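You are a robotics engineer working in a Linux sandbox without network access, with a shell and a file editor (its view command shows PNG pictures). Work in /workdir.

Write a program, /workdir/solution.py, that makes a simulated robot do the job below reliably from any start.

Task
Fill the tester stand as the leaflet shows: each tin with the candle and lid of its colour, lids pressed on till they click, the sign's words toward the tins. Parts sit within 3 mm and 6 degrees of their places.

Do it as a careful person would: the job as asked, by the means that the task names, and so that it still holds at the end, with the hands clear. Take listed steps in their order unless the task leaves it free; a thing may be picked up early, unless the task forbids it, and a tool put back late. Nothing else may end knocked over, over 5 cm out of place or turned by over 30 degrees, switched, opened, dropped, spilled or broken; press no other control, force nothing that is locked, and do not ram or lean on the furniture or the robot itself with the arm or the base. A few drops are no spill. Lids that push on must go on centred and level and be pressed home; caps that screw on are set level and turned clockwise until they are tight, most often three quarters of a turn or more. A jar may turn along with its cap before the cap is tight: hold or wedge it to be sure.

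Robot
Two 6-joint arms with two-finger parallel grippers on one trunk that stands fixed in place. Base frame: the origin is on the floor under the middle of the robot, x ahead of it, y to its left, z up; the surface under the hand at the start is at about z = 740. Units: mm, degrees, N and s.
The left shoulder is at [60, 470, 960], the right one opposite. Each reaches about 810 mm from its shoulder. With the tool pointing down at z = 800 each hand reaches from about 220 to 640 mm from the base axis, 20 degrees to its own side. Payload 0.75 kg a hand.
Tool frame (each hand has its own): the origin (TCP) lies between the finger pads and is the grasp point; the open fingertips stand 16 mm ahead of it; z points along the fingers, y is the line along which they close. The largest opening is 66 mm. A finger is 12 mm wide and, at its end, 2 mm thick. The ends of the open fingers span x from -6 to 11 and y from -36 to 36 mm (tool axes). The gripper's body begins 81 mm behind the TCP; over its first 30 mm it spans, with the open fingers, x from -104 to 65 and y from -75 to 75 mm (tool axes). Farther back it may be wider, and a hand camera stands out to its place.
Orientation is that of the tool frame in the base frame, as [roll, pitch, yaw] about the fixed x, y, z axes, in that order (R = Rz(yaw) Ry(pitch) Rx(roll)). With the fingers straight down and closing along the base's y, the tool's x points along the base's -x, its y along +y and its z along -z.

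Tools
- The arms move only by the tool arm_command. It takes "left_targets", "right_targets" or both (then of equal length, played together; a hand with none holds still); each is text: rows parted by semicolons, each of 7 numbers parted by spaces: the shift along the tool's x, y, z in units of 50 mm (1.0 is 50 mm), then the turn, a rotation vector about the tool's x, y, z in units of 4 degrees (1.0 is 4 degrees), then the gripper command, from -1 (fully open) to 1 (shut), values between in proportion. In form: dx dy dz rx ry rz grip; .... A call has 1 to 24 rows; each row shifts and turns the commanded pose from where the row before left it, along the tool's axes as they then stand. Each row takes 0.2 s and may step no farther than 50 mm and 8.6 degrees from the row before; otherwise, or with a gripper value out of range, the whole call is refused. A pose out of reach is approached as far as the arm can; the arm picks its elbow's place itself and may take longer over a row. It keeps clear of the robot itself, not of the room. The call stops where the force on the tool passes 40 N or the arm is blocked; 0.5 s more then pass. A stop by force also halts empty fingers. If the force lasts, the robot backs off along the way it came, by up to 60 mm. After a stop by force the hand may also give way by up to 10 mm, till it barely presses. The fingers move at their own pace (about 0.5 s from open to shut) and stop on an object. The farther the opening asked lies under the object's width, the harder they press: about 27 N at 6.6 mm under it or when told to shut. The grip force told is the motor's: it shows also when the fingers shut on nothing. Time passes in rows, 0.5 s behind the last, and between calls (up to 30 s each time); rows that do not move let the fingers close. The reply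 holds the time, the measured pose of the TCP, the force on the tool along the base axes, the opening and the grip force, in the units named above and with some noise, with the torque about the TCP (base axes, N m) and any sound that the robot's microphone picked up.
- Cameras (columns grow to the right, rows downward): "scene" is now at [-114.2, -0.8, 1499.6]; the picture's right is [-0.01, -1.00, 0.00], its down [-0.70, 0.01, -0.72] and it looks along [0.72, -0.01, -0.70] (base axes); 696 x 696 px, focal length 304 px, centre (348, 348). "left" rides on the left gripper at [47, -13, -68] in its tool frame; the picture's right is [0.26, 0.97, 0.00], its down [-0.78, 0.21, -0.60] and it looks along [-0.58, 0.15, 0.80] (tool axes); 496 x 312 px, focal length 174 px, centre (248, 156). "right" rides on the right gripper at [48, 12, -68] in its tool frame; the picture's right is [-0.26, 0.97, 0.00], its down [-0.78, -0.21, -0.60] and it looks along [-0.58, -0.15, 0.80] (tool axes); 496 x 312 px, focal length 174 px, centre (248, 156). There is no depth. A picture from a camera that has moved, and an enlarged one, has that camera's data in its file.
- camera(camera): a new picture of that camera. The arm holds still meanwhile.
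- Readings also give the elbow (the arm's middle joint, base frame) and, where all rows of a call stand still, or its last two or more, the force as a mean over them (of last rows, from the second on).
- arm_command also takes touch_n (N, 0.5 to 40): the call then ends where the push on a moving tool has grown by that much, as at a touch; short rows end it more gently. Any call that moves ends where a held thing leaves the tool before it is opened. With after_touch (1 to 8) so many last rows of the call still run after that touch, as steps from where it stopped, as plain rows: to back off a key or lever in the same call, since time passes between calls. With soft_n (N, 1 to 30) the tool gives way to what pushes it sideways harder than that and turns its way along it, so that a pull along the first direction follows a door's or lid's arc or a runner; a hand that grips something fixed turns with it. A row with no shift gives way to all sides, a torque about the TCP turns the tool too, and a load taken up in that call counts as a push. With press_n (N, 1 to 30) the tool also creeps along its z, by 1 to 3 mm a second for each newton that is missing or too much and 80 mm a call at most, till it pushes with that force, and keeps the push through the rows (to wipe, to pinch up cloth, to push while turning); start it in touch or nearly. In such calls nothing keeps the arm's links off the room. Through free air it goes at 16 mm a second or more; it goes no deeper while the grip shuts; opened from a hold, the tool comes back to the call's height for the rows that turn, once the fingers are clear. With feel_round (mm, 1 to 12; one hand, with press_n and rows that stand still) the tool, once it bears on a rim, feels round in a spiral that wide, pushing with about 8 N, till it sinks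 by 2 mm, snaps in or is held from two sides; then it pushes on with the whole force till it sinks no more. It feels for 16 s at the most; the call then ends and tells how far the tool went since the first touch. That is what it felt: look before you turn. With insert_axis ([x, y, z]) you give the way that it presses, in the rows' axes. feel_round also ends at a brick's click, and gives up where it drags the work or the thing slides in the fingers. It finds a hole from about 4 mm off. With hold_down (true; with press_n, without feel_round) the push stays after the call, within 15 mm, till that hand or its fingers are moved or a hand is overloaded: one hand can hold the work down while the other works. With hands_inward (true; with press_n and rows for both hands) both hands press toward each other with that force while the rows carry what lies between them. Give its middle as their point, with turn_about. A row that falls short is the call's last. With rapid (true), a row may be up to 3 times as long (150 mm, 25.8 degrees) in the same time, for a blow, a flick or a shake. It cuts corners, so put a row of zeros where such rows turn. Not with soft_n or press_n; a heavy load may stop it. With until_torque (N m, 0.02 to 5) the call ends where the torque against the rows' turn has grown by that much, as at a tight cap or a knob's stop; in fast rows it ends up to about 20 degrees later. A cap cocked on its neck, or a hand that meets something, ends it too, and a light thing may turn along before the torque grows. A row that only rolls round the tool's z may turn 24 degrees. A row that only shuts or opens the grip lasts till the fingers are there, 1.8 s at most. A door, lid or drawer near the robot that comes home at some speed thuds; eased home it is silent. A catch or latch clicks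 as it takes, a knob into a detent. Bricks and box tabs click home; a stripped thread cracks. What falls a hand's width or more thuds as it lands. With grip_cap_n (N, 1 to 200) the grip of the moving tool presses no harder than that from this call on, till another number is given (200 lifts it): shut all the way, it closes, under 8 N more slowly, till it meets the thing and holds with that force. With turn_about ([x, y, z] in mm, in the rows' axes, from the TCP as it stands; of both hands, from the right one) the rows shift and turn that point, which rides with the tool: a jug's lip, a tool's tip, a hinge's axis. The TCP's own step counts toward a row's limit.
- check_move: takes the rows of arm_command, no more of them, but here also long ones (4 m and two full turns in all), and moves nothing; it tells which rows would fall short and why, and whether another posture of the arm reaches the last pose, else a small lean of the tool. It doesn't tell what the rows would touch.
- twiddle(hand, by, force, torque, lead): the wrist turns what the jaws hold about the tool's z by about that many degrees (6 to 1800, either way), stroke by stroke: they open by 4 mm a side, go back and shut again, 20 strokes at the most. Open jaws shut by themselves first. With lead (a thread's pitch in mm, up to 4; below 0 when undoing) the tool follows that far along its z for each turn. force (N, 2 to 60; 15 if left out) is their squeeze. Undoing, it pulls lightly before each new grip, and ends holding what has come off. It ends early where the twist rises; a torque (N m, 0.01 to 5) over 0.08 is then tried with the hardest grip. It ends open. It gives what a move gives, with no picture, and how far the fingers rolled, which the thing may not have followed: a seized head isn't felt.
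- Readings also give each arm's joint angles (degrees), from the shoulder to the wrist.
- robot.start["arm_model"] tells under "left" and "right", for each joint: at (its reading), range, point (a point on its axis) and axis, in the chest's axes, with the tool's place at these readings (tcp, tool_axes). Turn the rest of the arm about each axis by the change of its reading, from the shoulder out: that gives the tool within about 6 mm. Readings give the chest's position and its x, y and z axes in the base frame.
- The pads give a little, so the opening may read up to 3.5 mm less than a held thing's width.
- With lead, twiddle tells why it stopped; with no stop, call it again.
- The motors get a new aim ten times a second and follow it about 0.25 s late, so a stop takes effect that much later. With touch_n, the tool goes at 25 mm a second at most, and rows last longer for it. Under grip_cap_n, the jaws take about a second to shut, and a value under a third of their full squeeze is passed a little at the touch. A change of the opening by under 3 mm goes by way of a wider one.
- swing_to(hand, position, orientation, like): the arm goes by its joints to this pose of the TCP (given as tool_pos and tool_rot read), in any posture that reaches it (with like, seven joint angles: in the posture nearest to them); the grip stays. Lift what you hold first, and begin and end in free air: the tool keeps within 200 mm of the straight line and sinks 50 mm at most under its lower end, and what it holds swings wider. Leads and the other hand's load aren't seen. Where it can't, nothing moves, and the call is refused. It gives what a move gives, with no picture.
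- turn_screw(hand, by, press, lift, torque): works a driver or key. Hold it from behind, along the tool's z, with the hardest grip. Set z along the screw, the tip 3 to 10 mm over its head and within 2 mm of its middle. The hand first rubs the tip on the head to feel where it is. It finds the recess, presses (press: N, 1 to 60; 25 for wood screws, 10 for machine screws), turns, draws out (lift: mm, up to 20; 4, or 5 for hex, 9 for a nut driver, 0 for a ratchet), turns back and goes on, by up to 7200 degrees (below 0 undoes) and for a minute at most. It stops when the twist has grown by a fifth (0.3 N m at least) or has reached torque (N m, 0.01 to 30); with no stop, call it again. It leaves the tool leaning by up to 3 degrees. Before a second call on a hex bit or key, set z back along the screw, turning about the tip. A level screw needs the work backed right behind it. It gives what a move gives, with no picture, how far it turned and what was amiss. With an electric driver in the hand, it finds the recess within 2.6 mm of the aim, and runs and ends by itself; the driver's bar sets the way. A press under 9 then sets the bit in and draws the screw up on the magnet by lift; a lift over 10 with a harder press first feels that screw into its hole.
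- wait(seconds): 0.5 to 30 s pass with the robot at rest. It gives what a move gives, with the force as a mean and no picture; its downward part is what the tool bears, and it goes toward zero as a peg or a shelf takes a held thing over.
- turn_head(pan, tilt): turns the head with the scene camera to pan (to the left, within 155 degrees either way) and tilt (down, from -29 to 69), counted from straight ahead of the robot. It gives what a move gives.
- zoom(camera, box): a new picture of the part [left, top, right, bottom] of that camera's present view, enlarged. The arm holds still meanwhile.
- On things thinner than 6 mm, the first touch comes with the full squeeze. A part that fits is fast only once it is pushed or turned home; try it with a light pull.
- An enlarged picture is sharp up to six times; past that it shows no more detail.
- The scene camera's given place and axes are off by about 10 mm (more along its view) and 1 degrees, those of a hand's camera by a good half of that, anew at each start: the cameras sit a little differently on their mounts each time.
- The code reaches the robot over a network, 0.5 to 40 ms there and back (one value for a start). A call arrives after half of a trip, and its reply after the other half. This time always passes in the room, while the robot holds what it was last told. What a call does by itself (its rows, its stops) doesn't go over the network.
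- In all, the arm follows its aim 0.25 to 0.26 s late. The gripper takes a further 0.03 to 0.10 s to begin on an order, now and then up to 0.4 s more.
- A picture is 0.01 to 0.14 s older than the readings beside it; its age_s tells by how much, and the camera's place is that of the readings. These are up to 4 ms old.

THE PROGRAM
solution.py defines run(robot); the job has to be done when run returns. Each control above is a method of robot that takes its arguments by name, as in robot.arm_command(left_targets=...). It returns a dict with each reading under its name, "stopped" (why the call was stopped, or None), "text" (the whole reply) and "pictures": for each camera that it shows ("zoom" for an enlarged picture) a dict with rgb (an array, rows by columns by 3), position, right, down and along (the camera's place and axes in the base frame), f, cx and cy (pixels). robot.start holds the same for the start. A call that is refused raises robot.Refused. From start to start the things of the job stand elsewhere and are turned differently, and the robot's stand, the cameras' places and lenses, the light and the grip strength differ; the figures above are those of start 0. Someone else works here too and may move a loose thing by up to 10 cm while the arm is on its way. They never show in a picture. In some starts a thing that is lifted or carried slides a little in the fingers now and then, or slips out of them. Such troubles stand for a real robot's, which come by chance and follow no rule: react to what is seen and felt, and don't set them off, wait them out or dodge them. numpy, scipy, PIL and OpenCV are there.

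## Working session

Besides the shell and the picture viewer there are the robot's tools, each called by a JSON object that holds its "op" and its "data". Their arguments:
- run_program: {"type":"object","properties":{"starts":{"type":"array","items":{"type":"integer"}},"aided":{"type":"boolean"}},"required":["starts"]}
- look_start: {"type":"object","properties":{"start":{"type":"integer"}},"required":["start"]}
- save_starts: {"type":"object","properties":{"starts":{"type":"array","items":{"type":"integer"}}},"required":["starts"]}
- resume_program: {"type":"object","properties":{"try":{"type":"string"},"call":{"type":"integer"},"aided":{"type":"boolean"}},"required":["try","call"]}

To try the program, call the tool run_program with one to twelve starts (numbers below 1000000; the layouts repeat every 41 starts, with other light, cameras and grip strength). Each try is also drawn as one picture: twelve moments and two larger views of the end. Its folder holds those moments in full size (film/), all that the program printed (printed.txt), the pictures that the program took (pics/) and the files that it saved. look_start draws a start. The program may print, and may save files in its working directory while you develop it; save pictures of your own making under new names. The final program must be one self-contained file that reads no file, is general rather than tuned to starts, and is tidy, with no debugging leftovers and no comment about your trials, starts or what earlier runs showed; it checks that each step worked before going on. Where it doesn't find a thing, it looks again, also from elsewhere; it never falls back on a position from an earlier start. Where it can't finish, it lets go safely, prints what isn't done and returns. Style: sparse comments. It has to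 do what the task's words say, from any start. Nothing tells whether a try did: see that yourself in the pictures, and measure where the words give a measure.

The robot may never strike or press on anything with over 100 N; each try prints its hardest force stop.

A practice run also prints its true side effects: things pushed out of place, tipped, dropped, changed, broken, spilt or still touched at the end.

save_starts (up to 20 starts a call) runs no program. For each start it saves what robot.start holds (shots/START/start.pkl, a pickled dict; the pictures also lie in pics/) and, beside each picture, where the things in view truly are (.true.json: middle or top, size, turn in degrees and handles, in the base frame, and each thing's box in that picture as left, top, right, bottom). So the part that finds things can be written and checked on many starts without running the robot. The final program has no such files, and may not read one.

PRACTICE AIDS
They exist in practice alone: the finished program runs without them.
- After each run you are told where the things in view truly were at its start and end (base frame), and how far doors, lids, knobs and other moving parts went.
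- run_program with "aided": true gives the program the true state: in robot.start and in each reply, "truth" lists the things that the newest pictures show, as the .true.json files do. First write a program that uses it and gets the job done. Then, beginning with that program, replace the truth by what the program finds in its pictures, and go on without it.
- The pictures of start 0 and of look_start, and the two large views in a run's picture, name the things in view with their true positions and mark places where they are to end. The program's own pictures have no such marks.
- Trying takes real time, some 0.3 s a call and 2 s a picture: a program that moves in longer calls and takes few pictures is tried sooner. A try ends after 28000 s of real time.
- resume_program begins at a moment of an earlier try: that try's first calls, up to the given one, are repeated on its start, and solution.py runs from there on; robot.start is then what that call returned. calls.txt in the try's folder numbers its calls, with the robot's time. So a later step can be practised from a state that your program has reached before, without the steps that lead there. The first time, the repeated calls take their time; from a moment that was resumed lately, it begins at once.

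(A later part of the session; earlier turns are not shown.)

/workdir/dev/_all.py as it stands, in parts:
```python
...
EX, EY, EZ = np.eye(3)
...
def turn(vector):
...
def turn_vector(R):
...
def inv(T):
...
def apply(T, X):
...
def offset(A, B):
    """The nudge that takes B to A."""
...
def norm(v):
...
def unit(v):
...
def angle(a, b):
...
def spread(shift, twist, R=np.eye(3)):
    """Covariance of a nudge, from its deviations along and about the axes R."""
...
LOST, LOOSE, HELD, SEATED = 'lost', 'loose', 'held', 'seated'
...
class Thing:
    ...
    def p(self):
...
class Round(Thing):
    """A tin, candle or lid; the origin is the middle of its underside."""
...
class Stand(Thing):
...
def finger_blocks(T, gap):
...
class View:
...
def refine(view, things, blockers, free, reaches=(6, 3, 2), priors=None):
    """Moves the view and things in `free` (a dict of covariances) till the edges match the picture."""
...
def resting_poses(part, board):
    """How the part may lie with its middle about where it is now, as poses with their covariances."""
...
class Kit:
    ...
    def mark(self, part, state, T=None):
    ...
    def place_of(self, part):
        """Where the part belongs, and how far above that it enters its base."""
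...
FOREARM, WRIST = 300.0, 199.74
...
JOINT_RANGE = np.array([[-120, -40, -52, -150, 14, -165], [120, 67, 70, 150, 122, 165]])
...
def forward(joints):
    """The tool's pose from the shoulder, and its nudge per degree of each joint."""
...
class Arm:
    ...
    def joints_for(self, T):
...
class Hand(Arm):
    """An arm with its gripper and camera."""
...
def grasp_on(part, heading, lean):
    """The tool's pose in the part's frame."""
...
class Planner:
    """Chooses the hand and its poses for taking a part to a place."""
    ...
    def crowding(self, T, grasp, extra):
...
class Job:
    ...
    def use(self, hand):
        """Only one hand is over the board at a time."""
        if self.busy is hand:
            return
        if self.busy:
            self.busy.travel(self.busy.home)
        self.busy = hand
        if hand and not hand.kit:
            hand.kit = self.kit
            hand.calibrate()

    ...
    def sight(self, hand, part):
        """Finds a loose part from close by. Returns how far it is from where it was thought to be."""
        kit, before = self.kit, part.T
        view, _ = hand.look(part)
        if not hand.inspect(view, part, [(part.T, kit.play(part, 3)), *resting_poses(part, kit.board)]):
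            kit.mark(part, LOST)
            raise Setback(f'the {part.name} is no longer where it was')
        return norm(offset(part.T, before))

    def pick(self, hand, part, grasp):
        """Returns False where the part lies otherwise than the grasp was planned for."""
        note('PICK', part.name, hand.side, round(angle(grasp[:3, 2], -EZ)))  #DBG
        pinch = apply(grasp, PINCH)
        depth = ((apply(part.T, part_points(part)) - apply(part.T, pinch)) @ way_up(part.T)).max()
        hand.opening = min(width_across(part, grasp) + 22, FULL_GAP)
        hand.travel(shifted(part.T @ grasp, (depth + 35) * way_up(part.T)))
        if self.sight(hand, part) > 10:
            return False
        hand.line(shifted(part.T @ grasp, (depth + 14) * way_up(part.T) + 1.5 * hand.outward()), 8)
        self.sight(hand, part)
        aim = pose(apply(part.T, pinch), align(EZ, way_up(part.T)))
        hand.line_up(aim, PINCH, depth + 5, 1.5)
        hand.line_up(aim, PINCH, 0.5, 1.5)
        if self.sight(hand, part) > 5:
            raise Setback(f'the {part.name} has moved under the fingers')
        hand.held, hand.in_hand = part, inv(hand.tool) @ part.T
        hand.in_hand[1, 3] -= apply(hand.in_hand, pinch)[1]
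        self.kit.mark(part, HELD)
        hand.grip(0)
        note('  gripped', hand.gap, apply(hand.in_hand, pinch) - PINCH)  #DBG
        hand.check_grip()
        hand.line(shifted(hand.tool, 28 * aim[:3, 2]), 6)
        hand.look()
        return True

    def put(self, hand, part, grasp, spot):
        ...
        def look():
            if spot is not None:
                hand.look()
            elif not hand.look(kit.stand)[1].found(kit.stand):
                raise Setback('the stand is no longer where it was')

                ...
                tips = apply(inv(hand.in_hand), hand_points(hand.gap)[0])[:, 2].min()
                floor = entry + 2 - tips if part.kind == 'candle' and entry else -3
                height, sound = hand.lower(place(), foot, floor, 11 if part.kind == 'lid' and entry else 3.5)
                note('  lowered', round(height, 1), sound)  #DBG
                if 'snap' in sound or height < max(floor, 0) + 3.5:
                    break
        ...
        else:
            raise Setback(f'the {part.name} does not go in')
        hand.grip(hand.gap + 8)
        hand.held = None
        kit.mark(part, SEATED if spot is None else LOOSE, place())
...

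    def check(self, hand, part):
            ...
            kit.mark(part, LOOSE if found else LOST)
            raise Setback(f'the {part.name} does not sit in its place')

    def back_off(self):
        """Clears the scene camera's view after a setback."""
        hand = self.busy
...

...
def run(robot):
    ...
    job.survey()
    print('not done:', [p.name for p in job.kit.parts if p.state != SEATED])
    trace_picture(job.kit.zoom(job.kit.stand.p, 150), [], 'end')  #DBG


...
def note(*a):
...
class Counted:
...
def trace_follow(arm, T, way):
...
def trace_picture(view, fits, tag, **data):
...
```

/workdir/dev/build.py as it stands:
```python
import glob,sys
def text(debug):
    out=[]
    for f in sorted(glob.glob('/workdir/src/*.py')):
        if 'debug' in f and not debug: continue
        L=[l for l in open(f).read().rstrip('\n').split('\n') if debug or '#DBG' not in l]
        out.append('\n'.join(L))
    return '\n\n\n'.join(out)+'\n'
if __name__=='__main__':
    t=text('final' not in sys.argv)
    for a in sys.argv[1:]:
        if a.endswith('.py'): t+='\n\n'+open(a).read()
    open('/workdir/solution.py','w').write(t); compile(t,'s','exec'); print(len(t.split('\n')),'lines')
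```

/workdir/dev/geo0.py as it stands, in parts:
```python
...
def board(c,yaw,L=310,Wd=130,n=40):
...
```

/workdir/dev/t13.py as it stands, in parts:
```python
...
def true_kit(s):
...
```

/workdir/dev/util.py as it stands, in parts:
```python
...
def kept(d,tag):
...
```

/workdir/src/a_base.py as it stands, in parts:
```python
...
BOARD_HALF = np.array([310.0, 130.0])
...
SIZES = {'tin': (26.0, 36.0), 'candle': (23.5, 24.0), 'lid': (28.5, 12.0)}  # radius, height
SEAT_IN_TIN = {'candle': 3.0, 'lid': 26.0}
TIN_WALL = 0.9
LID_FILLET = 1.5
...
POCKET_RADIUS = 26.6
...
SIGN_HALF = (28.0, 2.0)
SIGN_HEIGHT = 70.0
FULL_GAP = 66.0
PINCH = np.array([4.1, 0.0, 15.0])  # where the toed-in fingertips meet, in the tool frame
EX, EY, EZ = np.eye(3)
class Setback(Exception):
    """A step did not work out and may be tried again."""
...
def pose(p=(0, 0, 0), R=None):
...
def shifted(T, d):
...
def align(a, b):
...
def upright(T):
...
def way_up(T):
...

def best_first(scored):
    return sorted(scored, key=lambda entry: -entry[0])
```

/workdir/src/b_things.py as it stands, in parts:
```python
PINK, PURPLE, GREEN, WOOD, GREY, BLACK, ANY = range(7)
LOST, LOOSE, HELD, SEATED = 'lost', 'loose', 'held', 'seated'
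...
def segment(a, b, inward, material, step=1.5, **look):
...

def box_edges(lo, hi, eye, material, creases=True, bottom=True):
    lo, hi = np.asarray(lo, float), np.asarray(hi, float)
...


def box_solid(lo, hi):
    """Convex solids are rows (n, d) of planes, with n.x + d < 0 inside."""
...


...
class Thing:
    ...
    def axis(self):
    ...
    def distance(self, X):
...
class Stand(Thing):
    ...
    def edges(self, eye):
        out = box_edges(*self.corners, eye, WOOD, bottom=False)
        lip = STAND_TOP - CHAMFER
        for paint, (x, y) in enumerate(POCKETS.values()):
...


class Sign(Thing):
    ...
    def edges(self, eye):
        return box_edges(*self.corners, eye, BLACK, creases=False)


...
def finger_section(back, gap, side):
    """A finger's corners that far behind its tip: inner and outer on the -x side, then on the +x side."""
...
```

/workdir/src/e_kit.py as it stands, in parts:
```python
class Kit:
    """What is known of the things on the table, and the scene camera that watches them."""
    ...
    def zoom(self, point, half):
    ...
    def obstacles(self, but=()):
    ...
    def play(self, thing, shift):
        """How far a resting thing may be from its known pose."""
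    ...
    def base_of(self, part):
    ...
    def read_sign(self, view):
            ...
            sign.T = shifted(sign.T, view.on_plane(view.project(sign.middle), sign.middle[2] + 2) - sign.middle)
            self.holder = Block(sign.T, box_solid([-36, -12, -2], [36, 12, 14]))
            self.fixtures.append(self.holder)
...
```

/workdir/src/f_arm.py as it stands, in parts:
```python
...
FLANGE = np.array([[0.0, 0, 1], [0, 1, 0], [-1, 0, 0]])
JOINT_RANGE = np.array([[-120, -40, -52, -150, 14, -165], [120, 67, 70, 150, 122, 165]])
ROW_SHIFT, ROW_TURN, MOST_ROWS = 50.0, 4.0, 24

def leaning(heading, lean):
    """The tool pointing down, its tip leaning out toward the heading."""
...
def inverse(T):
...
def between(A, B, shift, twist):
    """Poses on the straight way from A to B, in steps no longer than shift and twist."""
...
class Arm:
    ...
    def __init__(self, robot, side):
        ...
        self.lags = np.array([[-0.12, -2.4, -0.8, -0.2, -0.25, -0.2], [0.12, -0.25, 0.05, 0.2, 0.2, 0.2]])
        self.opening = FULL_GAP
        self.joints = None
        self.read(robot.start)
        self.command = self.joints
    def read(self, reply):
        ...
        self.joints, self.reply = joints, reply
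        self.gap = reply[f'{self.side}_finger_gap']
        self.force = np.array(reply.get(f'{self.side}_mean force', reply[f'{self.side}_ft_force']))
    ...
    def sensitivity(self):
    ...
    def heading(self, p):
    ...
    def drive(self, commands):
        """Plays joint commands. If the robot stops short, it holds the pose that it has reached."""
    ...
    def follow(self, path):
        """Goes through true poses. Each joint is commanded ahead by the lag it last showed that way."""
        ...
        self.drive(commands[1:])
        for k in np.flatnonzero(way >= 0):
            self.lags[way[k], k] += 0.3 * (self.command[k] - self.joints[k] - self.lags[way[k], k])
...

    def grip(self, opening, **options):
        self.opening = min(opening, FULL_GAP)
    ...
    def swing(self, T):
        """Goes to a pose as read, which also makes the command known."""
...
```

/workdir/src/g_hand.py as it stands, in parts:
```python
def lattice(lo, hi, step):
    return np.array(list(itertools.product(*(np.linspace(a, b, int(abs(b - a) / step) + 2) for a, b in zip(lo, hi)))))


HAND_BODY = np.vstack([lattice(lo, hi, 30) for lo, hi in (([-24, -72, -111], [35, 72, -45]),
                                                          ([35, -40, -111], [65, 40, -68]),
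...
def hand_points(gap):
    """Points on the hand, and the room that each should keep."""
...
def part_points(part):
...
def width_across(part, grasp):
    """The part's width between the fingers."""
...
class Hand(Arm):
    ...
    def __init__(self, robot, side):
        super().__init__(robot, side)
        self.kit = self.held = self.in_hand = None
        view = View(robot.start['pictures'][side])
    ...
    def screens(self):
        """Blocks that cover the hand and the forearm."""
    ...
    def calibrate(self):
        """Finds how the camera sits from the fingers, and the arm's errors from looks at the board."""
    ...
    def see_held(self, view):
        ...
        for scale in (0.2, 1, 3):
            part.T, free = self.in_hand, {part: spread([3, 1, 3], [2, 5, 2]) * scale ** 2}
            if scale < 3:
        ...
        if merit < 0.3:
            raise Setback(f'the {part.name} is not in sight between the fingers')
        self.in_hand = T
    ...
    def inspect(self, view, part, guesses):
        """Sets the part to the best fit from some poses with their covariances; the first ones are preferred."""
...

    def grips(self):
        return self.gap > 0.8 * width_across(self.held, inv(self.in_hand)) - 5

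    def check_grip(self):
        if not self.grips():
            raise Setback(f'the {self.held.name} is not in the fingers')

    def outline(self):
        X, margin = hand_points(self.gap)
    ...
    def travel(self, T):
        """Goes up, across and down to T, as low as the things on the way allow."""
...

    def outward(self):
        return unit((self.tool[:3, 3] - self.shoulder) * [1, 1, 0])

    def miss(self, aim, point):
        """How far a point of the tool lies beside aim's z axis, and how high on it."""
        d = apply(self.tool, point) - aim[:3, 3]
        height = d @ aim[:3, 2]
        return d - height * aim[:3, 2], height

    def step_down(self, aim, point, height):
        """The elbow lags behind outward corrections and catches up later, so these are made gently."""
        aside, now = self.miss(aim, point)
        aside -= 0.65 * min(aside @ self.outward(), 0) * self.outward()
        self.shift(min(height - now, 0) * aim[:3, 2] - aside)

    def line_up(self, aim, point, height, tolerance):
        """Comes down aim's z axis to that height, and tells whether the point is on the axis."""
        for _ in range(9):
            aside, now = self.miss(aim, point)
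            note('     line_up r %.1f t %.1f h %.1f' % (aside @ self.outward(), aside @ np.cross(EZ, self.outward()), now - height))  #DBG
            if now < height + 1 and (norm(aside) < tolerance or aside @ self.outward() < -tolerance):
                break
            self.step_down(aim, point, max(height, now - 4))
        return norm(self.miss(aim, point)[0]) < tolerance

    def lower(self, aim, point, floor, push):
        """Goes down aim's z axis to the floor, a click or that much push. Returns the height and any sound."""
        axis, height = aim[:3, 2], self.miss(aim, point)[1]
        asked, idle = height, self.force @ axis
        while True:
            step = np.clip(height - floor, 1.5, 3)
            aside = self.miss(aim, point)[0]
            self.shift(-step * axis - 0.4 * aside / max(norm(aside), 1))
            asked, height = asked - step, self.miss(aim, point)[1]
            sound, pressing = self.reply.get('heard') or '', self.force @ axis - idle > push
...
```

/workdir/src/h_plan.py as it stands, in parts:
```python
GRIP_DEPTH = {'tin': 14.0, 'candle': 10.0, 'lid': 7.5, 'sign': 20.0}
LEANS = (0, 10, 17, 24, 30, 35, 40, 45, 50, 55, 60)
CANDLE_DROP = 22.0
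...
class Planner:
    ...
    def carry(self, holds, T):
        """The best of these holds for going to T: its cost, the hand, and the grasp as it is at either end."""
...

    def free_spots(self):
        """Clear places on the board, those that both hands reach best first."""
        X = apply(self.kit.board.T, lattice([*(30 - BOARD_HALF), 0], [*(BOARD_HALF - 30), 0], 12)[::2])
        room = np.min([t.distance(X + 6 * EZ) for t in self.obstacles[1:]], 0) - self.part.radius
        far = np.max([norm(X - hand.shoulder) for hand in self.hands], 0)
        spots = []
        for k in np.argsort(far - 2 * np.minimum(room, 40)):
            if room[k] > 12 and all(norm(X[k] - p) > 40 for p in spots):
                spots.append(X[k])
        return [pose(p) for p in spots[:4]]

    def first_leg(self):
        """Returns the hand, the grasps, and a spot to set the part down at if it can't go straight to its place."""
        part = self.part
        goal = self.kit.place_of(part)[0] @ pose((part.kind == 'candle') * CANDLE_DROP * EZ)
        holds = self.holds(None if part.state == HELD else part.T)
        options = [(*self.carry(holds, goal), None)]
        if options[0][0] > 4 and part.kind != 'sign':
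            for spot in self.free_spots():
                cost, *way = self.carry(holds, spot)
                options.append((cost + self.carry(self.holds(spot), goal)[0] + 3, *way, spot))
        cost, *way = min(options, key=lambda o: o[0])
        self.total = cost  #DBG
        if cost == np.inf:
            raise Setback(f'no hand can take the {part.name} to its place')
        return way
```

View /workdir/dev/m.png

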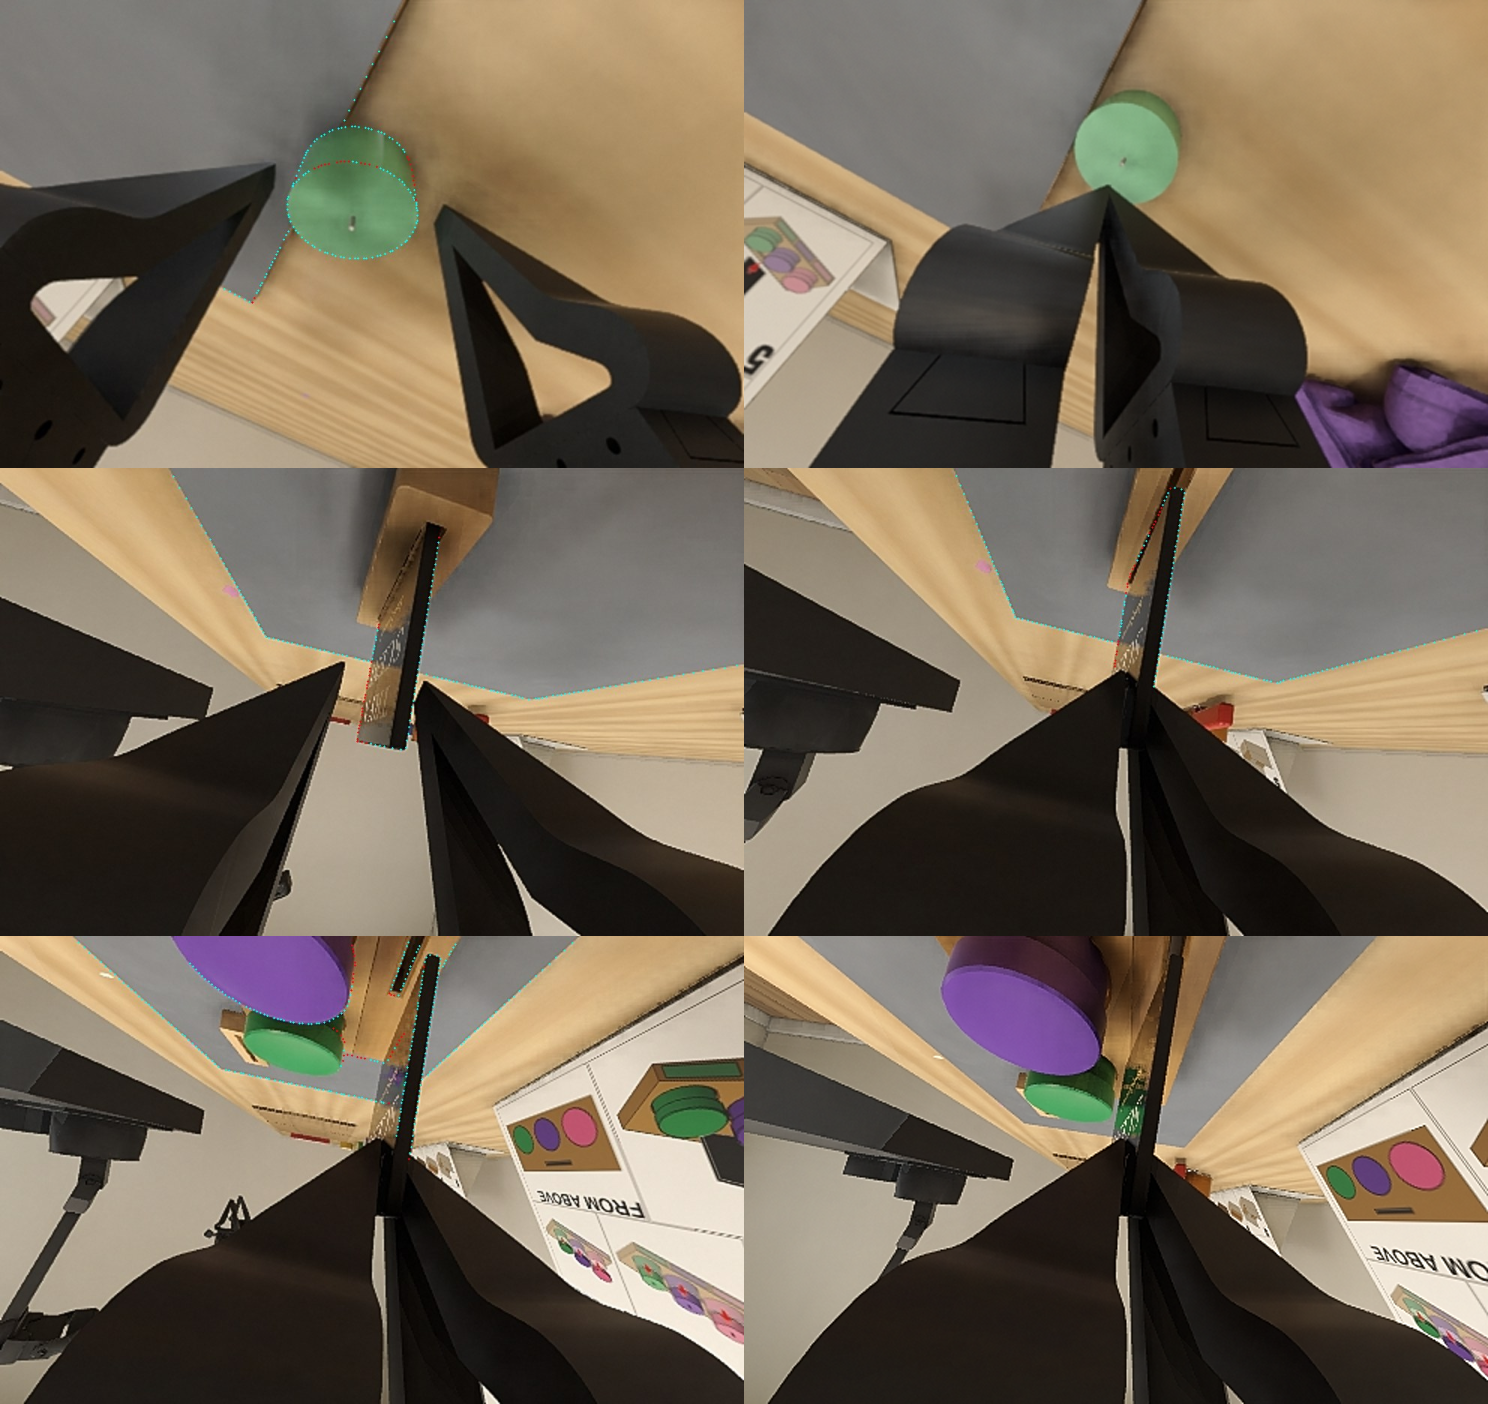

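```bash
cd /workdir/dev; cat > t15.py <<'E'
from lib import *
D=kept('018_start*','drive')
def evaluate(g0,g1,thr,wrist,verbose=False):
    E=[];N=[];L=None;Q=[]
    for c,side,c0,j0,cmds,c1,j1,F,lags,f1,f2,held in D:
        if f1=='follow':
            L=lags.copy(); prev=(c1-(cmds[-2] if len(cmds)>1 else c0)); lag=c1-j1
            for k in range(6):
                if abs(j1[k]-j0[k])>0.15:
                    s=int(j1[k]>j0[k]); d=g0*(lag[k]-L[s,k]); L[:,k]+=d
            L[0]=np.minimum(L[0],lag); L[1]=np.maximum(L[1],lag); continue
        pred=np.clip(j0,c1-L[1],c1-L[0])
        if wrist: pred[3:]=(j0+c1-c0)[3:]
        if f2=='step_down':
            R=turn(j0[0]*EZ); P=lambda q: apply(forward(q)[0],[4,0,30])@R
            E.append(P(j1)-P(pred)); N.append(P(j1)-P(j0+c1-c0)); Q.append(np.r_[j1-pred,pred[2]-j0[2]])
        lag=c1-j1
        for k in range(6):
            if abs(j1[k]-j0[k])>thr: s=int(j1[k]>j0[k]); L[s,k]+=g1*(lag[k]-L[s,k])
        L[0]=np.minimum(L[0],lag); L[1]=np.maximum(L[1],lag)
    E,N,Q=map(np.array,(E,N,Q)); rms=lambda a:np.sqrt((a**2).mean(0))
    st=Q[:,6]==0
    print(g0,g1,thr,wrist,len(E),'model',rms(E),E.mean(0),'stuck',st.sum(),rms(E[st]),'moving',rms(E[~st]),'naive',rms(N),'q',rms(Q[:,:6]))
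for a in ((0,0,.08,1),(0,.5,.08,1),(.5,.5,.08,1),(1,1,.08,1),(.3,.3,.08,1),(.3,.3,.08,0),(1,.5,.08,0)): evaluate(*a)
E
python3 t15.py | sed 's/  */ /g'
```

```text
0 0 0.08 1 191 model [0.9 0.34 1.5 ] [-0.31 -0.04 -0.87] stuck 94 [0.8 0.37 1.38] moving [0.99 0.32 1.61] naive [1.33 0.53 1.69] q [0.04 0.13 0.15 0.09 0.15 0.12]
0 0.5 0.08 1 191 model [0.8 0.33 1.19] [-0.14 -0.04 -0.45] stuck 85 [0.67 0.35 1.09] moving [0.89 0.32 1.27] naive [1.33 0.53 1.69] q [0.03 0.11 0.15 0.09 0.15 0.12]
0.5 0.5 0.08 1 191 model [0.78 0.33 1.06] [-0.1 -0.05 -0.31] stuck 87 [0.69 0.33 1.02] moving [0.84 0.32 1.09] naive [1.33 0.53 1.69] q [0.03 0.09 0.15 0.09 0.15 0.12]
1 1 0.08 1 191 model [0.75 0.33 1.05] [ 0.04 -0.05 0.03] stuck 71 [0.7 0.32 1.13] moving [0.78 0.33 0.99] naive [1.33 0.53 1.69] q [0.04 0.09 0.15 0.09 0.15 0.12]
0.3 0.3 0.08 1 191 model [0.81 0.33 1.16] [-0.16 -0.04 -0.48] stuck 87 [0.73 0.34 1.08] moving [0.87 0.31 1.23] naive [1.33 0.53 1.69] q [0.03 0.1 0.15 0.09 0.15 0.12]
0.3 0.3 0.08 0 191 model [0.73 0.32 1.1 ] [ 0.08 -0.06 -0.37] stuck 87 [0.55 0.35 0.97] moving [0.85 0.3 1.19] naive [1.33 0.53 1.69] q [0.03 0.1 0.15 0.11 0.16 0.13]
1 0.5 0.08 0 191 model [0.76 0.33 1.03] [ 0.05 -0.06 -0.1 ] stuck 84 [0.68 0.3 1.08] moving [0.82 0.35 0.99] naive [1.33 0.53 1.69] q [0.04 0.09 0.15 0.09 0.15 0.11]
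```

```bash
cd /workdir/dev; cat >> lib.py <<'E'
def mkview(rgb,T,f,c):
    return View(dict(rgb=rgb,position=T[:3,3],right=T[:3,0],down=T[:3,1],along=T[:3,2],f=f,cx=c[0]+.5,cy=c[1]+.5))
E
cat > t16.py <<'E'
from lib import *
import sys,collections
D=kept(sys.argv[1],'inspect'); R=collections.defaultdict(list); Z=collections.defaultdict(list)
for c,rgb,VT,f,cen,kind,col,state,T,tool,gap,ST in D:
    if kind=='sign' or state!='loose' or angle(T[:3,2],EZ)>.3: continue
    v=mkview(rgb,VT,f,cen); p=Round(kind,col,T); B=finger_blocks(tool,gap)+[Stand(ST)]
    fit=refine(v,[p],B,{p:spread([3,3,.005],.005)},(3,2,2))
    E=fit.E; L=apply(inv(p.T),E.X); eye=apply(inv(p.T),VT[:3,3]); near=(unit(L*[1,1,0])@eye)>p.radius
    lev=np.where(L[:,2]<.5,'bot',np.where(L[:,2]>p.height-1.55,'top','side'))
    for k in set(zip(lev,near|(lev=='side'))):
        m=(lev==k[0])&((near|(lev=='side'))==k[1]); r=fit.res[m]; ok=np.abs(r)<1.9
        if ok.sum()>3: R[kind,*k].append((np.median(r[ok]),fit.good[m].mean(),f/norm(eye)))
    T0=p.T; refine(v,[p],B,{p:spread(3,3)},(3,2,2)); d=unit(p.p-VT[:3,3]); x=offset(p.T,T0); side=unit(np.cross(EZ,d))
    Z[kind].append((x[:3]@d,x[:3]@unit(d*[1,1,0]),x[2],x[3:]@side))
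for k in sorted(R): a=np.array(R[k]); print(k[0],k[1],'near' if k[2] else 'far',len(a),'px',a[:,0].mean().round(2),'sd',a[:,0].std().round(2),'good',a[:,1].mean().round(2))
for k in Z: print(k,'free fit: depth, horiz, z, tilt',np.mean(Z[k],0),np.std(Z[k],0))
E
python3 t16.py '018*'
```

```text
candle bot near 12 px -0.21 sd 0.14 good 0.63
candle side near 12 px -0.18 sd 0.24 good 0.55
candle top far 12 px 0.08 sd 0.06 good 0.99
candle top near 12 px 0.07 sd 0.03 good 0.96
lid bot near 3 px 0.13 sd 0.09 good 0.73
lid side near 3 px -0.19 sd 0.17 good 0.58
lid top far 3 px 0.19 sd 0.17 good 0.89
tin bot near 21 px -0.15 sd 0.16 good 0.94
tin side near 21 px 0.26 sd 0.24 good 0.71
tin top far 21 px -0.59 sd 0.36 good 0.79
tin top near 21 px -0.03 sd 0.07 good 0.86
tin free fit: depth, horiz, z, tilt [ 0.67  0.21 -0.67  0.21] [0.64 0.28 0.61 0.24]
candle free fit: depth, horiz, z, tilt [ 0.09  0.15  0.01 -0.3 ] [0.13 0.08 0.11 0.12]
lid free fit: depth, horiz, z, tilt [ 0.34  0.27 -0.2  -0.95] [0.08 0.04 0.1  0.19]
```

```bash
cd /workdir/dev; cat > t14.py <<'E'
from t13 import *
import _all
print(R.start['arm_model']['right']['range'])
H=[Hand(R,'left'),Hand(R,'right')]
for s in range(31):
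    K=true_kit(s); g=K.place_of(K.sign)[0]
    if s in (2,3,9,10,20,24,29): print(s,'sign',K.sign.p,'slot',g[:3,3],'yaw',turn_vector(g)[2].round())
for s in (10,20,24):
    K=true_kit(s)
    for p in K.parts[:-1]: K.mark(p,SEATED,K.place_of(p)[0])
    P=Planner(K,H,K.sign)
    for name,T,ex in (('holder',K.sign.T,20),('slot',K.place_of(K.sign)[0],6)):
      for h in H:
        for hd in (0,90,180,270):
            o=[]
            for l in (30,45,55,65,75):
                g=grasp_on(K.sign,hd,l); span=norm(apply(T@g,-WRIST*EZ)-h.shoulder); q=h.joints_for(T@g)
                bad=np.flatnonzero((q<JOINT_RANGE[0])|(q>JOINT_RANGE[1]))
                if span<612: o.append(f'{l}:{span:.0f}'+''.join(f' j{k}={q[k]:.0f}' for k in bad)+(' hit' if P.crowding(T,g,ex)>99 else ''))
            if o: print(s,name,h.side,hd,' | '.join(o))
E
python3 t14.py
```

```text
[[-175.0, 175.0], [-104.0, 70.0], [0.0, 0.0], [2.0, 178.0], [-175.0, 175.0], [-105.0, 126.0], [-175.0, 175.0]]
2 sign [ 415. -138.  751.] slot [526.  30. 763.] yaw -90.0
3 sign [ 465. -188.  751.] slot [576. -20. 763.] yaw -90.0
9 sign [413. -74. 751.] slot [382.02  85.26 763.  ] yaw 88.0
10 sign [ 463. -166.  751.] slot [573.   2. 763.] yaw -90.0
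20 sign [ 465. -138.  751.] slot [537.1   25.61 763.  ] yaw 21.0
24 sign [ 465. -138.  751.] slot [576.  30. 763.] yaw -90.0
29 sign [ 415. -188.  751.] slot [482.26  95.98 763.  ] yaw -2.0
10 holder left 0 65:603 j1=79 j2=-67 hit | 75:598 j1=79 j2=-60 hit
10 holder right 0 30:574 | 45:606 j1=79 j2=-79
10 holder right 90 30:428 | 45:396 | 55:382 | 65:375 | 75:376
10 holder right 180 30:451 | 45:432 | 55:425 | 65:423 | 75:427
10 holder right 270 30:592 j2=-54
10 slot left 0 45:604 j1=74 j2=-71 | 55:592 j1=69 j2=-54 | 65:585 j1=69 | 75:583 j1=72 hit
10 slot left 90 45:593 j2=-55 | 55:579 | 65:570 | 75:567 j1=67 hit
10 slot right 90 45:596 j1=68 j2=-58 | 55:582 | 65:573 | 75:570 j1=68 hit
10 slot right 180 45:606 j1=78 j2=-79 | 55:594 j1=70 j2=-56 | 65:587 j1=70 | 75:584 j1=72 hit
20 holder left 0 55:595 j1=71 j2=-57 hit | 65:584 j1=70 hit | 75:579 j1=72 hit
20 holder right 0 30:596 j2=-58
20 holder right 90 30:449 | 45:419 | 55:406 | 65:399 | 75:400
20 holder right 180 30:466 | 45:445 | 55:436 | 65:433 | 75:436
20 holder right 270 30:608 j1=76 j2=-79
20 slot left 0 45:602 j1=72 j2=-66 | 55:597 j1=71 j2=-59 | 65:596 j1=73 j2=-58 | 75:598 j1=78 j2=-60 hit
20 slot left 270 30:562 | 45:523 | 55:503 | 65:489 | 75:484
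20 slot right 0 30:597 j2=-59 | 45:557 | 55:536 | 65:522 | 75:516 hit
24 holder left 0 55:595 j1=71 j2=-57 hit | 65:584 j1=70 hit | 75:579 j1=72 hit
24 holder right 0 30:596 j2=-58
24 holder right 90 30:449 | 45:419 | 55:406 | 65:399 | 75:400
24 holder right 180 30:466 | 45:445 | 55:436 | 65:433 | 75:436
24 holder right 270 30:608 j1=76 j2=-79
24 slot left 0 45:593 j2=-55 | 55:581 | 65:575 | 75:573 j1=69 hit
24 slot left 90 30:605 j1=71 j2=-71 | 45:573 | 55:558 | 65:549 | 75:545 hit
24 slot right 90 55:606 j1=81 j2=-79 | 65:598 j1=74 j2=-60 | 75:595 j1=76 j2=-57 hit
24 slot right 180 55:611 j1=81 j2=-79 | 65:603 j1=78 j2=-67 | 75:600 j1=79 j2=-63 hit
```

```bash
cd /workdir/src; python3 - <<'E'
def sub(f,a,b,n=1):
    s=open(f).read(); assert a in s,(f,a); open(f,'w').write(s.replace(a,b,n))
def cut(f,a,b,new):
    s=open(f).read(); i=s.index(a); j=s.index(b,i) if b else len(s); open(f,'w').write(s[:i]+new+s[j:])
sub('a_base.py','TIN_WALL = 0.9','TIN_WALL = 1.2')
sub('a_base.py','SIGN_HEIGHT = 70.0\n','SIGN_HEIGHT = 70.0\nHOLDER_DEPTH = 13.0\n')
sub('e_kit.py','[36, 12, 14]','[36, 12, HOLDER_DEPTH]')
cut('g_hand.py','def lattice','HAND_BODY','')
sub('a_base.py','def best_first','''def lattice(lo, hi, step):
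    return np.array(list(itertools.product(*(np.linspace(a, b, int(abs(b - a) / step) + 2) for a, b in zip(lo, hi)))))


def best_first''')
cut('b_things.py','def box_edges','def box_solid','''def box_sides(lo, hi, eye):
    """The sides of a box's faces: their ends, then the normal and slant of that face and of the next one."""
    centre, half = np.add(hi, lo) / 2, np.subtract(hi, lo) / 2
    faces = [(n, unit(eye - centre - n * half) @ n) for n in (EX, EY, EZ, -EX, -EY, -EZ)]
    for (n, slant), (m, next_slant) in itertools.permutations(faces, 2):
        if slant > max(next_slant, 0) and not n @ m:
            middle, along = centre + (n + m) * half, (1 - np.abs(n + m)) * half
            yield middle - along, middle + along, n, slant, m, next_slant


''')
sub('b_things.py',"        out = box_edges(*self.corners, eye, WOOD, bottom=False)\n",'''        out = [segment(a, b, -n - m, WOOD, outline=next_slant <= 0)
               for a, b, n, _, m, next_slant in box_sides(*self.corners, eye) if m[2] >= 0]
''')
sub('b_things.py',"        return box_edges(*self.corners, eye, BLACK, creases=False)\n",'''        """Seen at a low slant, a face mirrors the room instead of looking black."""
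        out = []
        for a, b, n, slant, m, next_slant in box_sides(*self.corners, eye):
            if slant > 0.3 and next_slant <= 0:
                out.append(segment(a, b, -m, BLACK, shade=-1))
            elif slant > 0.3 and next_slant < 0.25 and m[1]:
                out.append(segment(a, b, -m, BLACK, outline=False, shade=-1, weight=0.6))
            elif next_slant <= 0:
                out.append(segment(a, b, -n - m, ANY, outline=False, shade=-1, weight=0.3))
        return out
''')
cut('f_arm.py','        for k in np.flatnonzero(way >= 0):','    def grip(','''        lag = self.command - self.joints
        surprise = (way >= 0) * (lag - self.lags[way, range(6)])
        self.band = np.sort([*(self.lags + 0.5 * surprise), lag], 0)[::2]
        self.lags[way, range(6)] += 0.3 * surprise
        trace_follow(self, path[-1], way)  #DBG

    def line(self, T, step=20.0):
        self.follow(between(self.tool, T, step, 6))

    def creep(self, point, goal, free=True):
        """Brings a point of the tool to a goal nearby. A command that only shifts is followed most finely,
        and a joint stays put while its lag is within its band."""
        J, before = self.sensitivity()[:, :6], self.joints
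        wrist = -np.linalg.solve(J[3:, 3:], J[3:, :3])
        effect = J[:3].T + np.cross(np.radians(J[3:].T), self.tool[:3, :3] @ point)
        wanted, best = goal - apply(self.tool, point), np.zeros(3)
        for size in (2.4, 0.5, 0.1):
            steps = best + size * CUBE
            lag = self.command - self.joints + np.c_[steps, steps @ wrist.T]
            turns = lag - lag.clip(*self.band)
            cost = (turns @ effect - wanted) ** 2 @ [1, 1, 0.4] + 0.2 * (turns[:, 2] != 0) + 0.1 * norm(steps) ** 2
            best = steps[cost.argmin()]
        A = forward(self.command)[0]
        B = shifted(A, apply(forward(self.command + [*best, 0, 0, 0])[0], -WRIST * EZ) - apply(A, -WRIST * EZ))
        self.drive([inverse(T) for T in between(A, B, 5, 6)])
        if free:
            lag, turned = self.command - self.joints, self.joints - before
            self.band += 0.5 * (lag - self.band) * [turned < -0.08, turned > 0.08]
            self.band = np.sort([*self.band, lag], 0)[::2]
        trace_follow(self, self.tool, [-1] * 6)  #DBG

''')
sub('f_arm.py','''ROW_SHIFT, ROW_TURN''','''CUBE = lattice([-1] * 3, [1] * 3, 0.17)
ROW_SHIFT, ROW_TURN''')
sub('f_arm.py','''        self.opening = FULL_GAP
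        self.joints = None
''','''        self.band = self.lags.copy()
        self.opening, self.sounds, self.joints = FULL_GAP, '', None
''')
sub('f_arm.py','''        self.gap = reply''','''        self.sounds += reply.get('heard') or ''
        self.gap = reply''')
sub('f_arm.py','-40, -52,','-40, -54,')
cut('g_hand.py','    def outward(',None,'''    def miss(self, aim, point):
        """How far a point of the tool lies beside aim's z axis, and how high on it."""
        x, y, height = apply(inv(aim) @ self.tool, point)
        self.rt = (apply(self.tool, point) - apply(aim, height * EZ)) @ turn(self.joints[0] * EZ)  #DBG
        return np.hypot(x, y), height

    def line_up(self, aim, point, height, tolerance, step=4.0):
        """Comes down aim's z axis to that height, and tells whether the point is on the axis."""
        for _ in range(9):
            aside, now = self.miss(aim, point)
            note('     line_up r %.1f t %.1f h %.1f' % (*self.rt[:2], now - height))  #DBG
            if now < height + 1.2 and aside < tolerance:
                return True
            self.creep(point, apply(aim, max(min(height, now), now - step) * EZ))
        return False

    def lower(self, aim, point, floor, push):
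        """Goes down aim's z axis to the floor, a click or about that many newtons. Returns the height."""
        asked = height = self.miss(aim, point)[1]
        idle = self.force
        while height > floor + 0.7 and 'snap' not in self.sounds:
            asked = min(asked, height) - np.clip(height - floor, 1.5, 3.5)
            self.creep(point, apply(aim, asked * EZ), free=False)
            height = self.miss(aim, point)[1]
            note('     lower r %.1f t %.1f h %.1f asked %.1f F %.1f' % (*self.rt[:2], height, asked, (self.force - idle) @ aim[:3, 2]))  #DBG
            if height - asked + (self.force - idle) @ aim[:3, 2] > 2 * push:
                break
        if height > asked + 2:
            self.creep(point, apply(self.tool, point), free=False)
        return height
''')
cut('g_hand.py','    def grips(','    def outline(','''    def grips(self):
        return self.gap > max(0.6 * self.held_width - 3, 1.0)

    def check_grip(self):
        if not self.grips():
            raise Setback(f'the {self.held.name} is not in the fingers')

''')
sub('g_hand.py',"self.kit = self.held = self.in_hand = None","self.kit = self.held = self.held_width = self.in_hand = None")
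sub('g_hand.py',"spread([3, 1, 3], [2, 5, 2]) * scale ** 2}","spread([3 * scale, 0.5, 3 * scale], [scale, 5 * scale, 0.7])}")
sub('h_plan.py',"50, 55, 60)","50, 55, 60, 65)")
cut('h_plan.py','    def free_spots(',None,'''    def free_spots(self):
        """Poses at which the part can be set down, and what each costs; both hands reach the first ones best."""
        kit, sign = self.kit, self.part.kind == 'sign'
        X = apply(kit.board.T, lattice([*(40 - BOARD_HALF), 0], [*(BOARD_HALF - 40), 0], 12)[::2])
        room = np.min([t.distance(X + 6 * EZ) for t in self.obstacles[1:]], 0) - (45 if sign else self.part.radius)
        far = np.max([norm(X - hand.shoulder) for hand in self.hands], 0)
        spots = []
        for k in np.argsort(far - 2 * np.minimum(room, 40)):
            if room[k] > 12 and all(norm(X[k] - p) > 40 for p in spots):
                spots.append(X[k])
        if not sign:
            return [(3, pose(p)) for p in spots[:4]]
        flat = [pose(p + SIGN_HALF[1] * EZ, turn(yaw * EZ) @ turn(tip * EX)) @ pose(-SIGN_HEIGHT / 2 * EZ)
                for p in spots[:4] for yaw in range(0, 360, 45) for tip in (90, -90)]
        return [(5, kit.holder.T @ pose(R=turn(a * EZ))) for a in (0, 180) if kit.holder] + [(9, T) for T in flat]

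    def first_leg(self):
        """Returns the hand, the grasps, and a spot to set the part down at if it can't go straight to its place."""
        part = self.part
        goal = self.kit.place_of(part)[0] @ pose((part.kind == 'candle') * CANDLE_DROP * EZ)
        holds = self.holds(None if part.state == HELD else part.T)
        least, *best = *self.carry(holds, goal), None
        for extra, spot in self.free_spots():
            cost, *way = self.carry(holds, spot) if extra + 1 < least else (np.inf,)
            if cost + extra < least:
                cost += extra + self.carry(self.holds(spot), goal)[0]
                if cost < least:
                    least, best = cost, [*way, spot]
        self.total = least  #DBG
        if least == np.inf:
            raise Setback(f'no hand can take the {part.name} to its place')
        return best
''')
E
cat > i_job.py <<'E'
def upward(T, point=(0, 0, 0)):
    """A pose at a point of T whose z axis is the way in and out."""
    return pose(apply(T, point), align(EZ, way_up(T)))


class Job:
    def __init__(self, robot, hands):
        self.hands, self.busy = hands, None
        self.kit = Kit(robot)

    def use(self, hand):
        """Only one hand is over the board at a time."""
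        if self.busy is hand:
            return
        if self.busy:
            self.busy.travel(self.busy.home)
        self.busy = hand
        if hand and not hand.kit:
            hand.kit = self.kit
            hand.calibrate()

    def survey(self):
        self.kit.survey([block for hand in self.hands for block in hand.screens()])

    def sight(self, hand, part):
        """Finds a loose part from close by. Returns how far it is from where it was thought to be."""
        kit, before = self.kit, part.T
        view, _ = hand.look(part)
        if not hand.inspect(view, part, [(part.T, kit.play(part, 3)), *resting_poses(part, kit.board)]):
            kit.mark(part, LOST)
            raise Setback(f'the {part.name} is no longer where it was')
        return norm(offset(part.T, before))

    def pick(self, hand, part, grasp):
        """Returns False where the part lies otherwise than the grasp was planned for."""
        note('PICK', part.name, hand.side, round(angle(grasp[:3, 2], -EZ)))  #DBG
        pinch, width = apply(grasp, PINCH), width_across(part, grasp)
        depth = apply(inv(upward(part.T, pinch)) @ part.T, part_points(part))[:, 2].max()
        hand.opening = min(width + 22, FULL_GAP)
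        hand.travel(shifted(part.T @ grasp, (depth + 35) * way_up(part.T)))
        if self.sight(hand, part) > 10:
            return False
        hand.line(shifted(part.T @ grasp, (depth + 12) * way_up(part.T)), 6)
        if self.sight(hand, part) > 5:
            return False
        aim = upward(part.T, pinch)
        if not (hand.line_up(aim, PINCH, depth + 5, 2, 7) and hand.line_up(aim, PINCH, 0.3, 1.5, 7)):
            if norm(hand.miss(aim, PINCH)) > 4:
                raise Setback(f'the fingers do not get round the {part.name}')
        if self.sight(hand, part) > 5:
            raise Setback(f'the {part.name} has moved under the fingers')
        hand.held, hand.held_width, hand.in_hand = part, width, inv(hand.tool) @ part.T
        hand.in_hand[1, 3] -= apply(hand.in_hand, pinch)[1]
        self.kit.mark(part, HELD)
        hand.grip(0)
        note('  gripped', hand.gap, apply(hand.in_hand, pinch) - PINCH)  #DBG
        if not (hand.grips() and width - 5 < hand.gap < width + 2):
            self.let_go(hand, LOST, part.T)
            raise Setback(f'the fingers did not close on the {part.name}')
        hand.line(shifted(hand.tool, 28 * aim[:3, 2]), 6)
        hand.look()
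        return True

    def let_go(self, hand, state, T):
        hand.grip(max(hand.gap, hand.held_width - 1) + 8)
        self.kit.mark(hand.held, state, T)
        hand.held = None

    def put(self, hand, part, grasp, spot):
        """Sets the held part into its place, or down at a spot."""
        kit, final = self.kit, spot is None
        note('PUT', part.name, final)  #DBG
        entry = kit.place_of(part)[1] if final else HOLDER_DEPTH * (part.kind == 'sign' and upright(spot))

        def place():
            return kit.place_of(part)[0] if final else spot

        def tool_at(height):
            T = place()
            R = T[:3, :3] @ grasp[:3, :3] @ hand.in_hand[:3, :3]
            R = T if part.kind == 'sign' else align(R[:, 2], T[:3, 2]) @ R
            return pose(T[:3, 3] + height * way_up(T), R) @ inv(hand.in_hand)

        def look():
            fit = hand.look(kit.stand if final else None)[1]
            if final and not fit.found(kit.stand):
                raise Setback('the stand is no longer where it was')

        hand.travel(tool_at(entry + 28))
        look()
        for attempt in range(5):
            hand.line(tool_at(entry + 12), 5)
            look()
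            aim, foot, hand.sounds = upward(place()), hand.in_hand[:3, 3], ''
            if hand.line_up(aim, foot, entry + 3, 0.8 + 0.2 * attempt if entry else 3):
                tips = apply(inv(hand.in_hand), hand_points(hand.gap)[0])[:, 2].min()
                floor = entry + 2 - tips if final and part.kind == 'candle' else -4
                height = hand.lower(aim, foot, floor, 11 if final and part.kind == 'lid' else 3.5)
                note('  lowered', round(height, 1), hand.sounds)  #DBG
                if not entry or 'snap' in hand.sounds or height < entry - 5:
                    break
            hand.line(shifted(hand.tool, (entry + 28 - hand.miss(aim, foot)[1]) * aim[:3, 2]), 5)
        else:
            raise Setback(f'the {part.name} does not go in')
        self.let_go(hand, SEATED if final else LOOSE, place())
        hand.line(shifted(hand.tool, (GRIP_DEPTH[part.kind] + 25) * aim[:3, 2]), 6)
        if final and part.kind == 'lid' and 'snap' not in hand.sounds:
            self.press(hand, part)
        if final:
            self.check(hand, part)

    def press(self, hand, part):
        """Pushes on the middle of a part with the shut fingers."""
        note('PRESS', part.name)  #DBG
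        aim = upward(part.T, part.height * EZ)
        corners = finger_section(0, 0, 1)[::2]
        tip = corners[(apply(hand.tool, corners) @ aim[:3, 2]).argmin()]
        hand.opening = 2
        hand.line(shifted(hand.tool, apply(aim, 16 * EZ) - apply(hand.tool, tip)), 5)
        hand.line_up(aim, tip, 10, 2)
        hand.lower(aim, tip, -5, 16)
        hand.line(shifted(hand.tool, 30 * aim[:3, 2]), 6)
        hand.grip(FULL_GAP)

    def check(self, hand, part):
        kit = self.kit
        view, _ = hand.look(kit.stand)
        place = kit.place_of(part)[0]
        found = hand.inspect(view, part, [(place, spread([0.5, 0.5, 0.1], 0.1)), (place, spread(3, [4, 4, 1]))])
        miss = apply(inv(place), part.p)
        note('  CHECK', part.name, found, miss.round(1), angle(part.axis, place[:3, 2]).round(1))  #DBG
        if not found or norm(miss) > (6 if part.kind == 'candle' else 3) or angle(part.axis, place[:3, 2]) > 6:
            kit.mark(part, LOOSE if found else LOST)
            raise Setback(f'the {part.name} does not sit in its place')
        part.T = place @ pose([*miss[:2] * min(1, (POCKET_RADIUS - SIZES['tin'][0]) / norm(miss[:2])), 0])

    def back_off(self):
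        """Clears the scene camera's view after a setback."""
        hand = self.busy
        if hand.held and not hand.grips():
            self.kit.mark(hand.held, LOST)
            hand.held = None
        if hand.tool[2, 3] < 900:
            hand.line(shifted(hand.tool, 35 * EZ), 6)
        if hand.held:
            side = apply(self.kit.board.T, [-np.sign(hand.shoulder[1]) * 250, -30, 130])
            hand.travel(pose(side, leaning(hand.heading(side), 10)))
        else:
            hand.opening = FULL_GAP
            self.use(None)

    def attempt(self, step, *args):
        """Runs a step; after a setback, says so and backs off."""
        try:
            step(*args)
            return True
        except Setback as setback:
            print(setback)
            note('SETBACK', setback)  #DBG
        for _ in range(3):
            try:
                return bool(self.busy and self.back_off())
            except Setback as setback:
                print(setback)
        return False

    def advance(self, part):
        self.survey()
        if part.state == LOST:
            raise Setback(f'the {part.name} is not in sight')
        hand, take, put, spot = Planner(self.kit, self.hands, part).first_leg()
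        self.use(hand)
        if part.state == HELD or self.pick(hand, part, take):
            self.put(hand, part, put, spot)

    def install(self, part):
        for _ in range(7):
            if part.state != SEATED and self.kit.base_of(part).state in (None, SEATED):
                self.attempt(self.advance, part)


def run(robot):
    robot = Counted(robot)  #DBG
    hands = [Hand(robot, side) for side in ('left', 'right')]
    for hand in hands:
        hand.swing(hand.home)
    job = Job(robot, hands)
    for part in job.kit.parts:
        if part.kind in globals().get('ONLY', [part.kind]):  #DBG
          job.install(part)
    job.use(None)
    job.survey()
    print('not done:', [p.name for p in job.kit.parts if p.state != SEATED])
    trace_picture(job.kit.zoom(job.kit.stand.p, 150), [], 'end')  #DBG
E
cd ../dev; echo "ONLY=['sign']" > only.py; python3 build.py only.py; python3 t13.py 2 3 5 9 10 20 24 29
```

```text
1631 lines
2 L30(1) L17(0) L30(1) L10(0) L17(1) L30(3) L10(0) R24(1) R17(1) L50(5) 2s
3 L24(1) R35(1) L24(4)R24 L24(2) L35(3) L10(4)R24 R40(3) R24(1) R17(1) R50w(8) 5s
5 L17(0) L24(1) R10(0) L10(0) L24(1) R10(0) L17(0) R17(0) R17(0) R35(3) 2s
9 L55(7) L17(0) L10(0) L17(2) L10(0) L10(0) R17(0) R30(1) R45(5) L24(5) 3s
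10 L17(0) L30(1) L40(3) L17(1) L30(2) L40(5) L17(0) L30(1) R17(0) R55w(11) 5s
20 L45(4) L45(4) L55(7) L30(2) L40(4) L45(6) R17(0) L40(4) R45(7) R10(9)R40 8s
24 L10(0) L24(0) L35(2) L10(1) L24(1) L35(3) L24(0) R35(2) R24(0) R45w(26)L50w 4s
29 L0(0) L17(0) L24(0) L0(0) L17(1) L24(2) R17(1) R30(3) R10(4)L24 R50w(9) 5s
```

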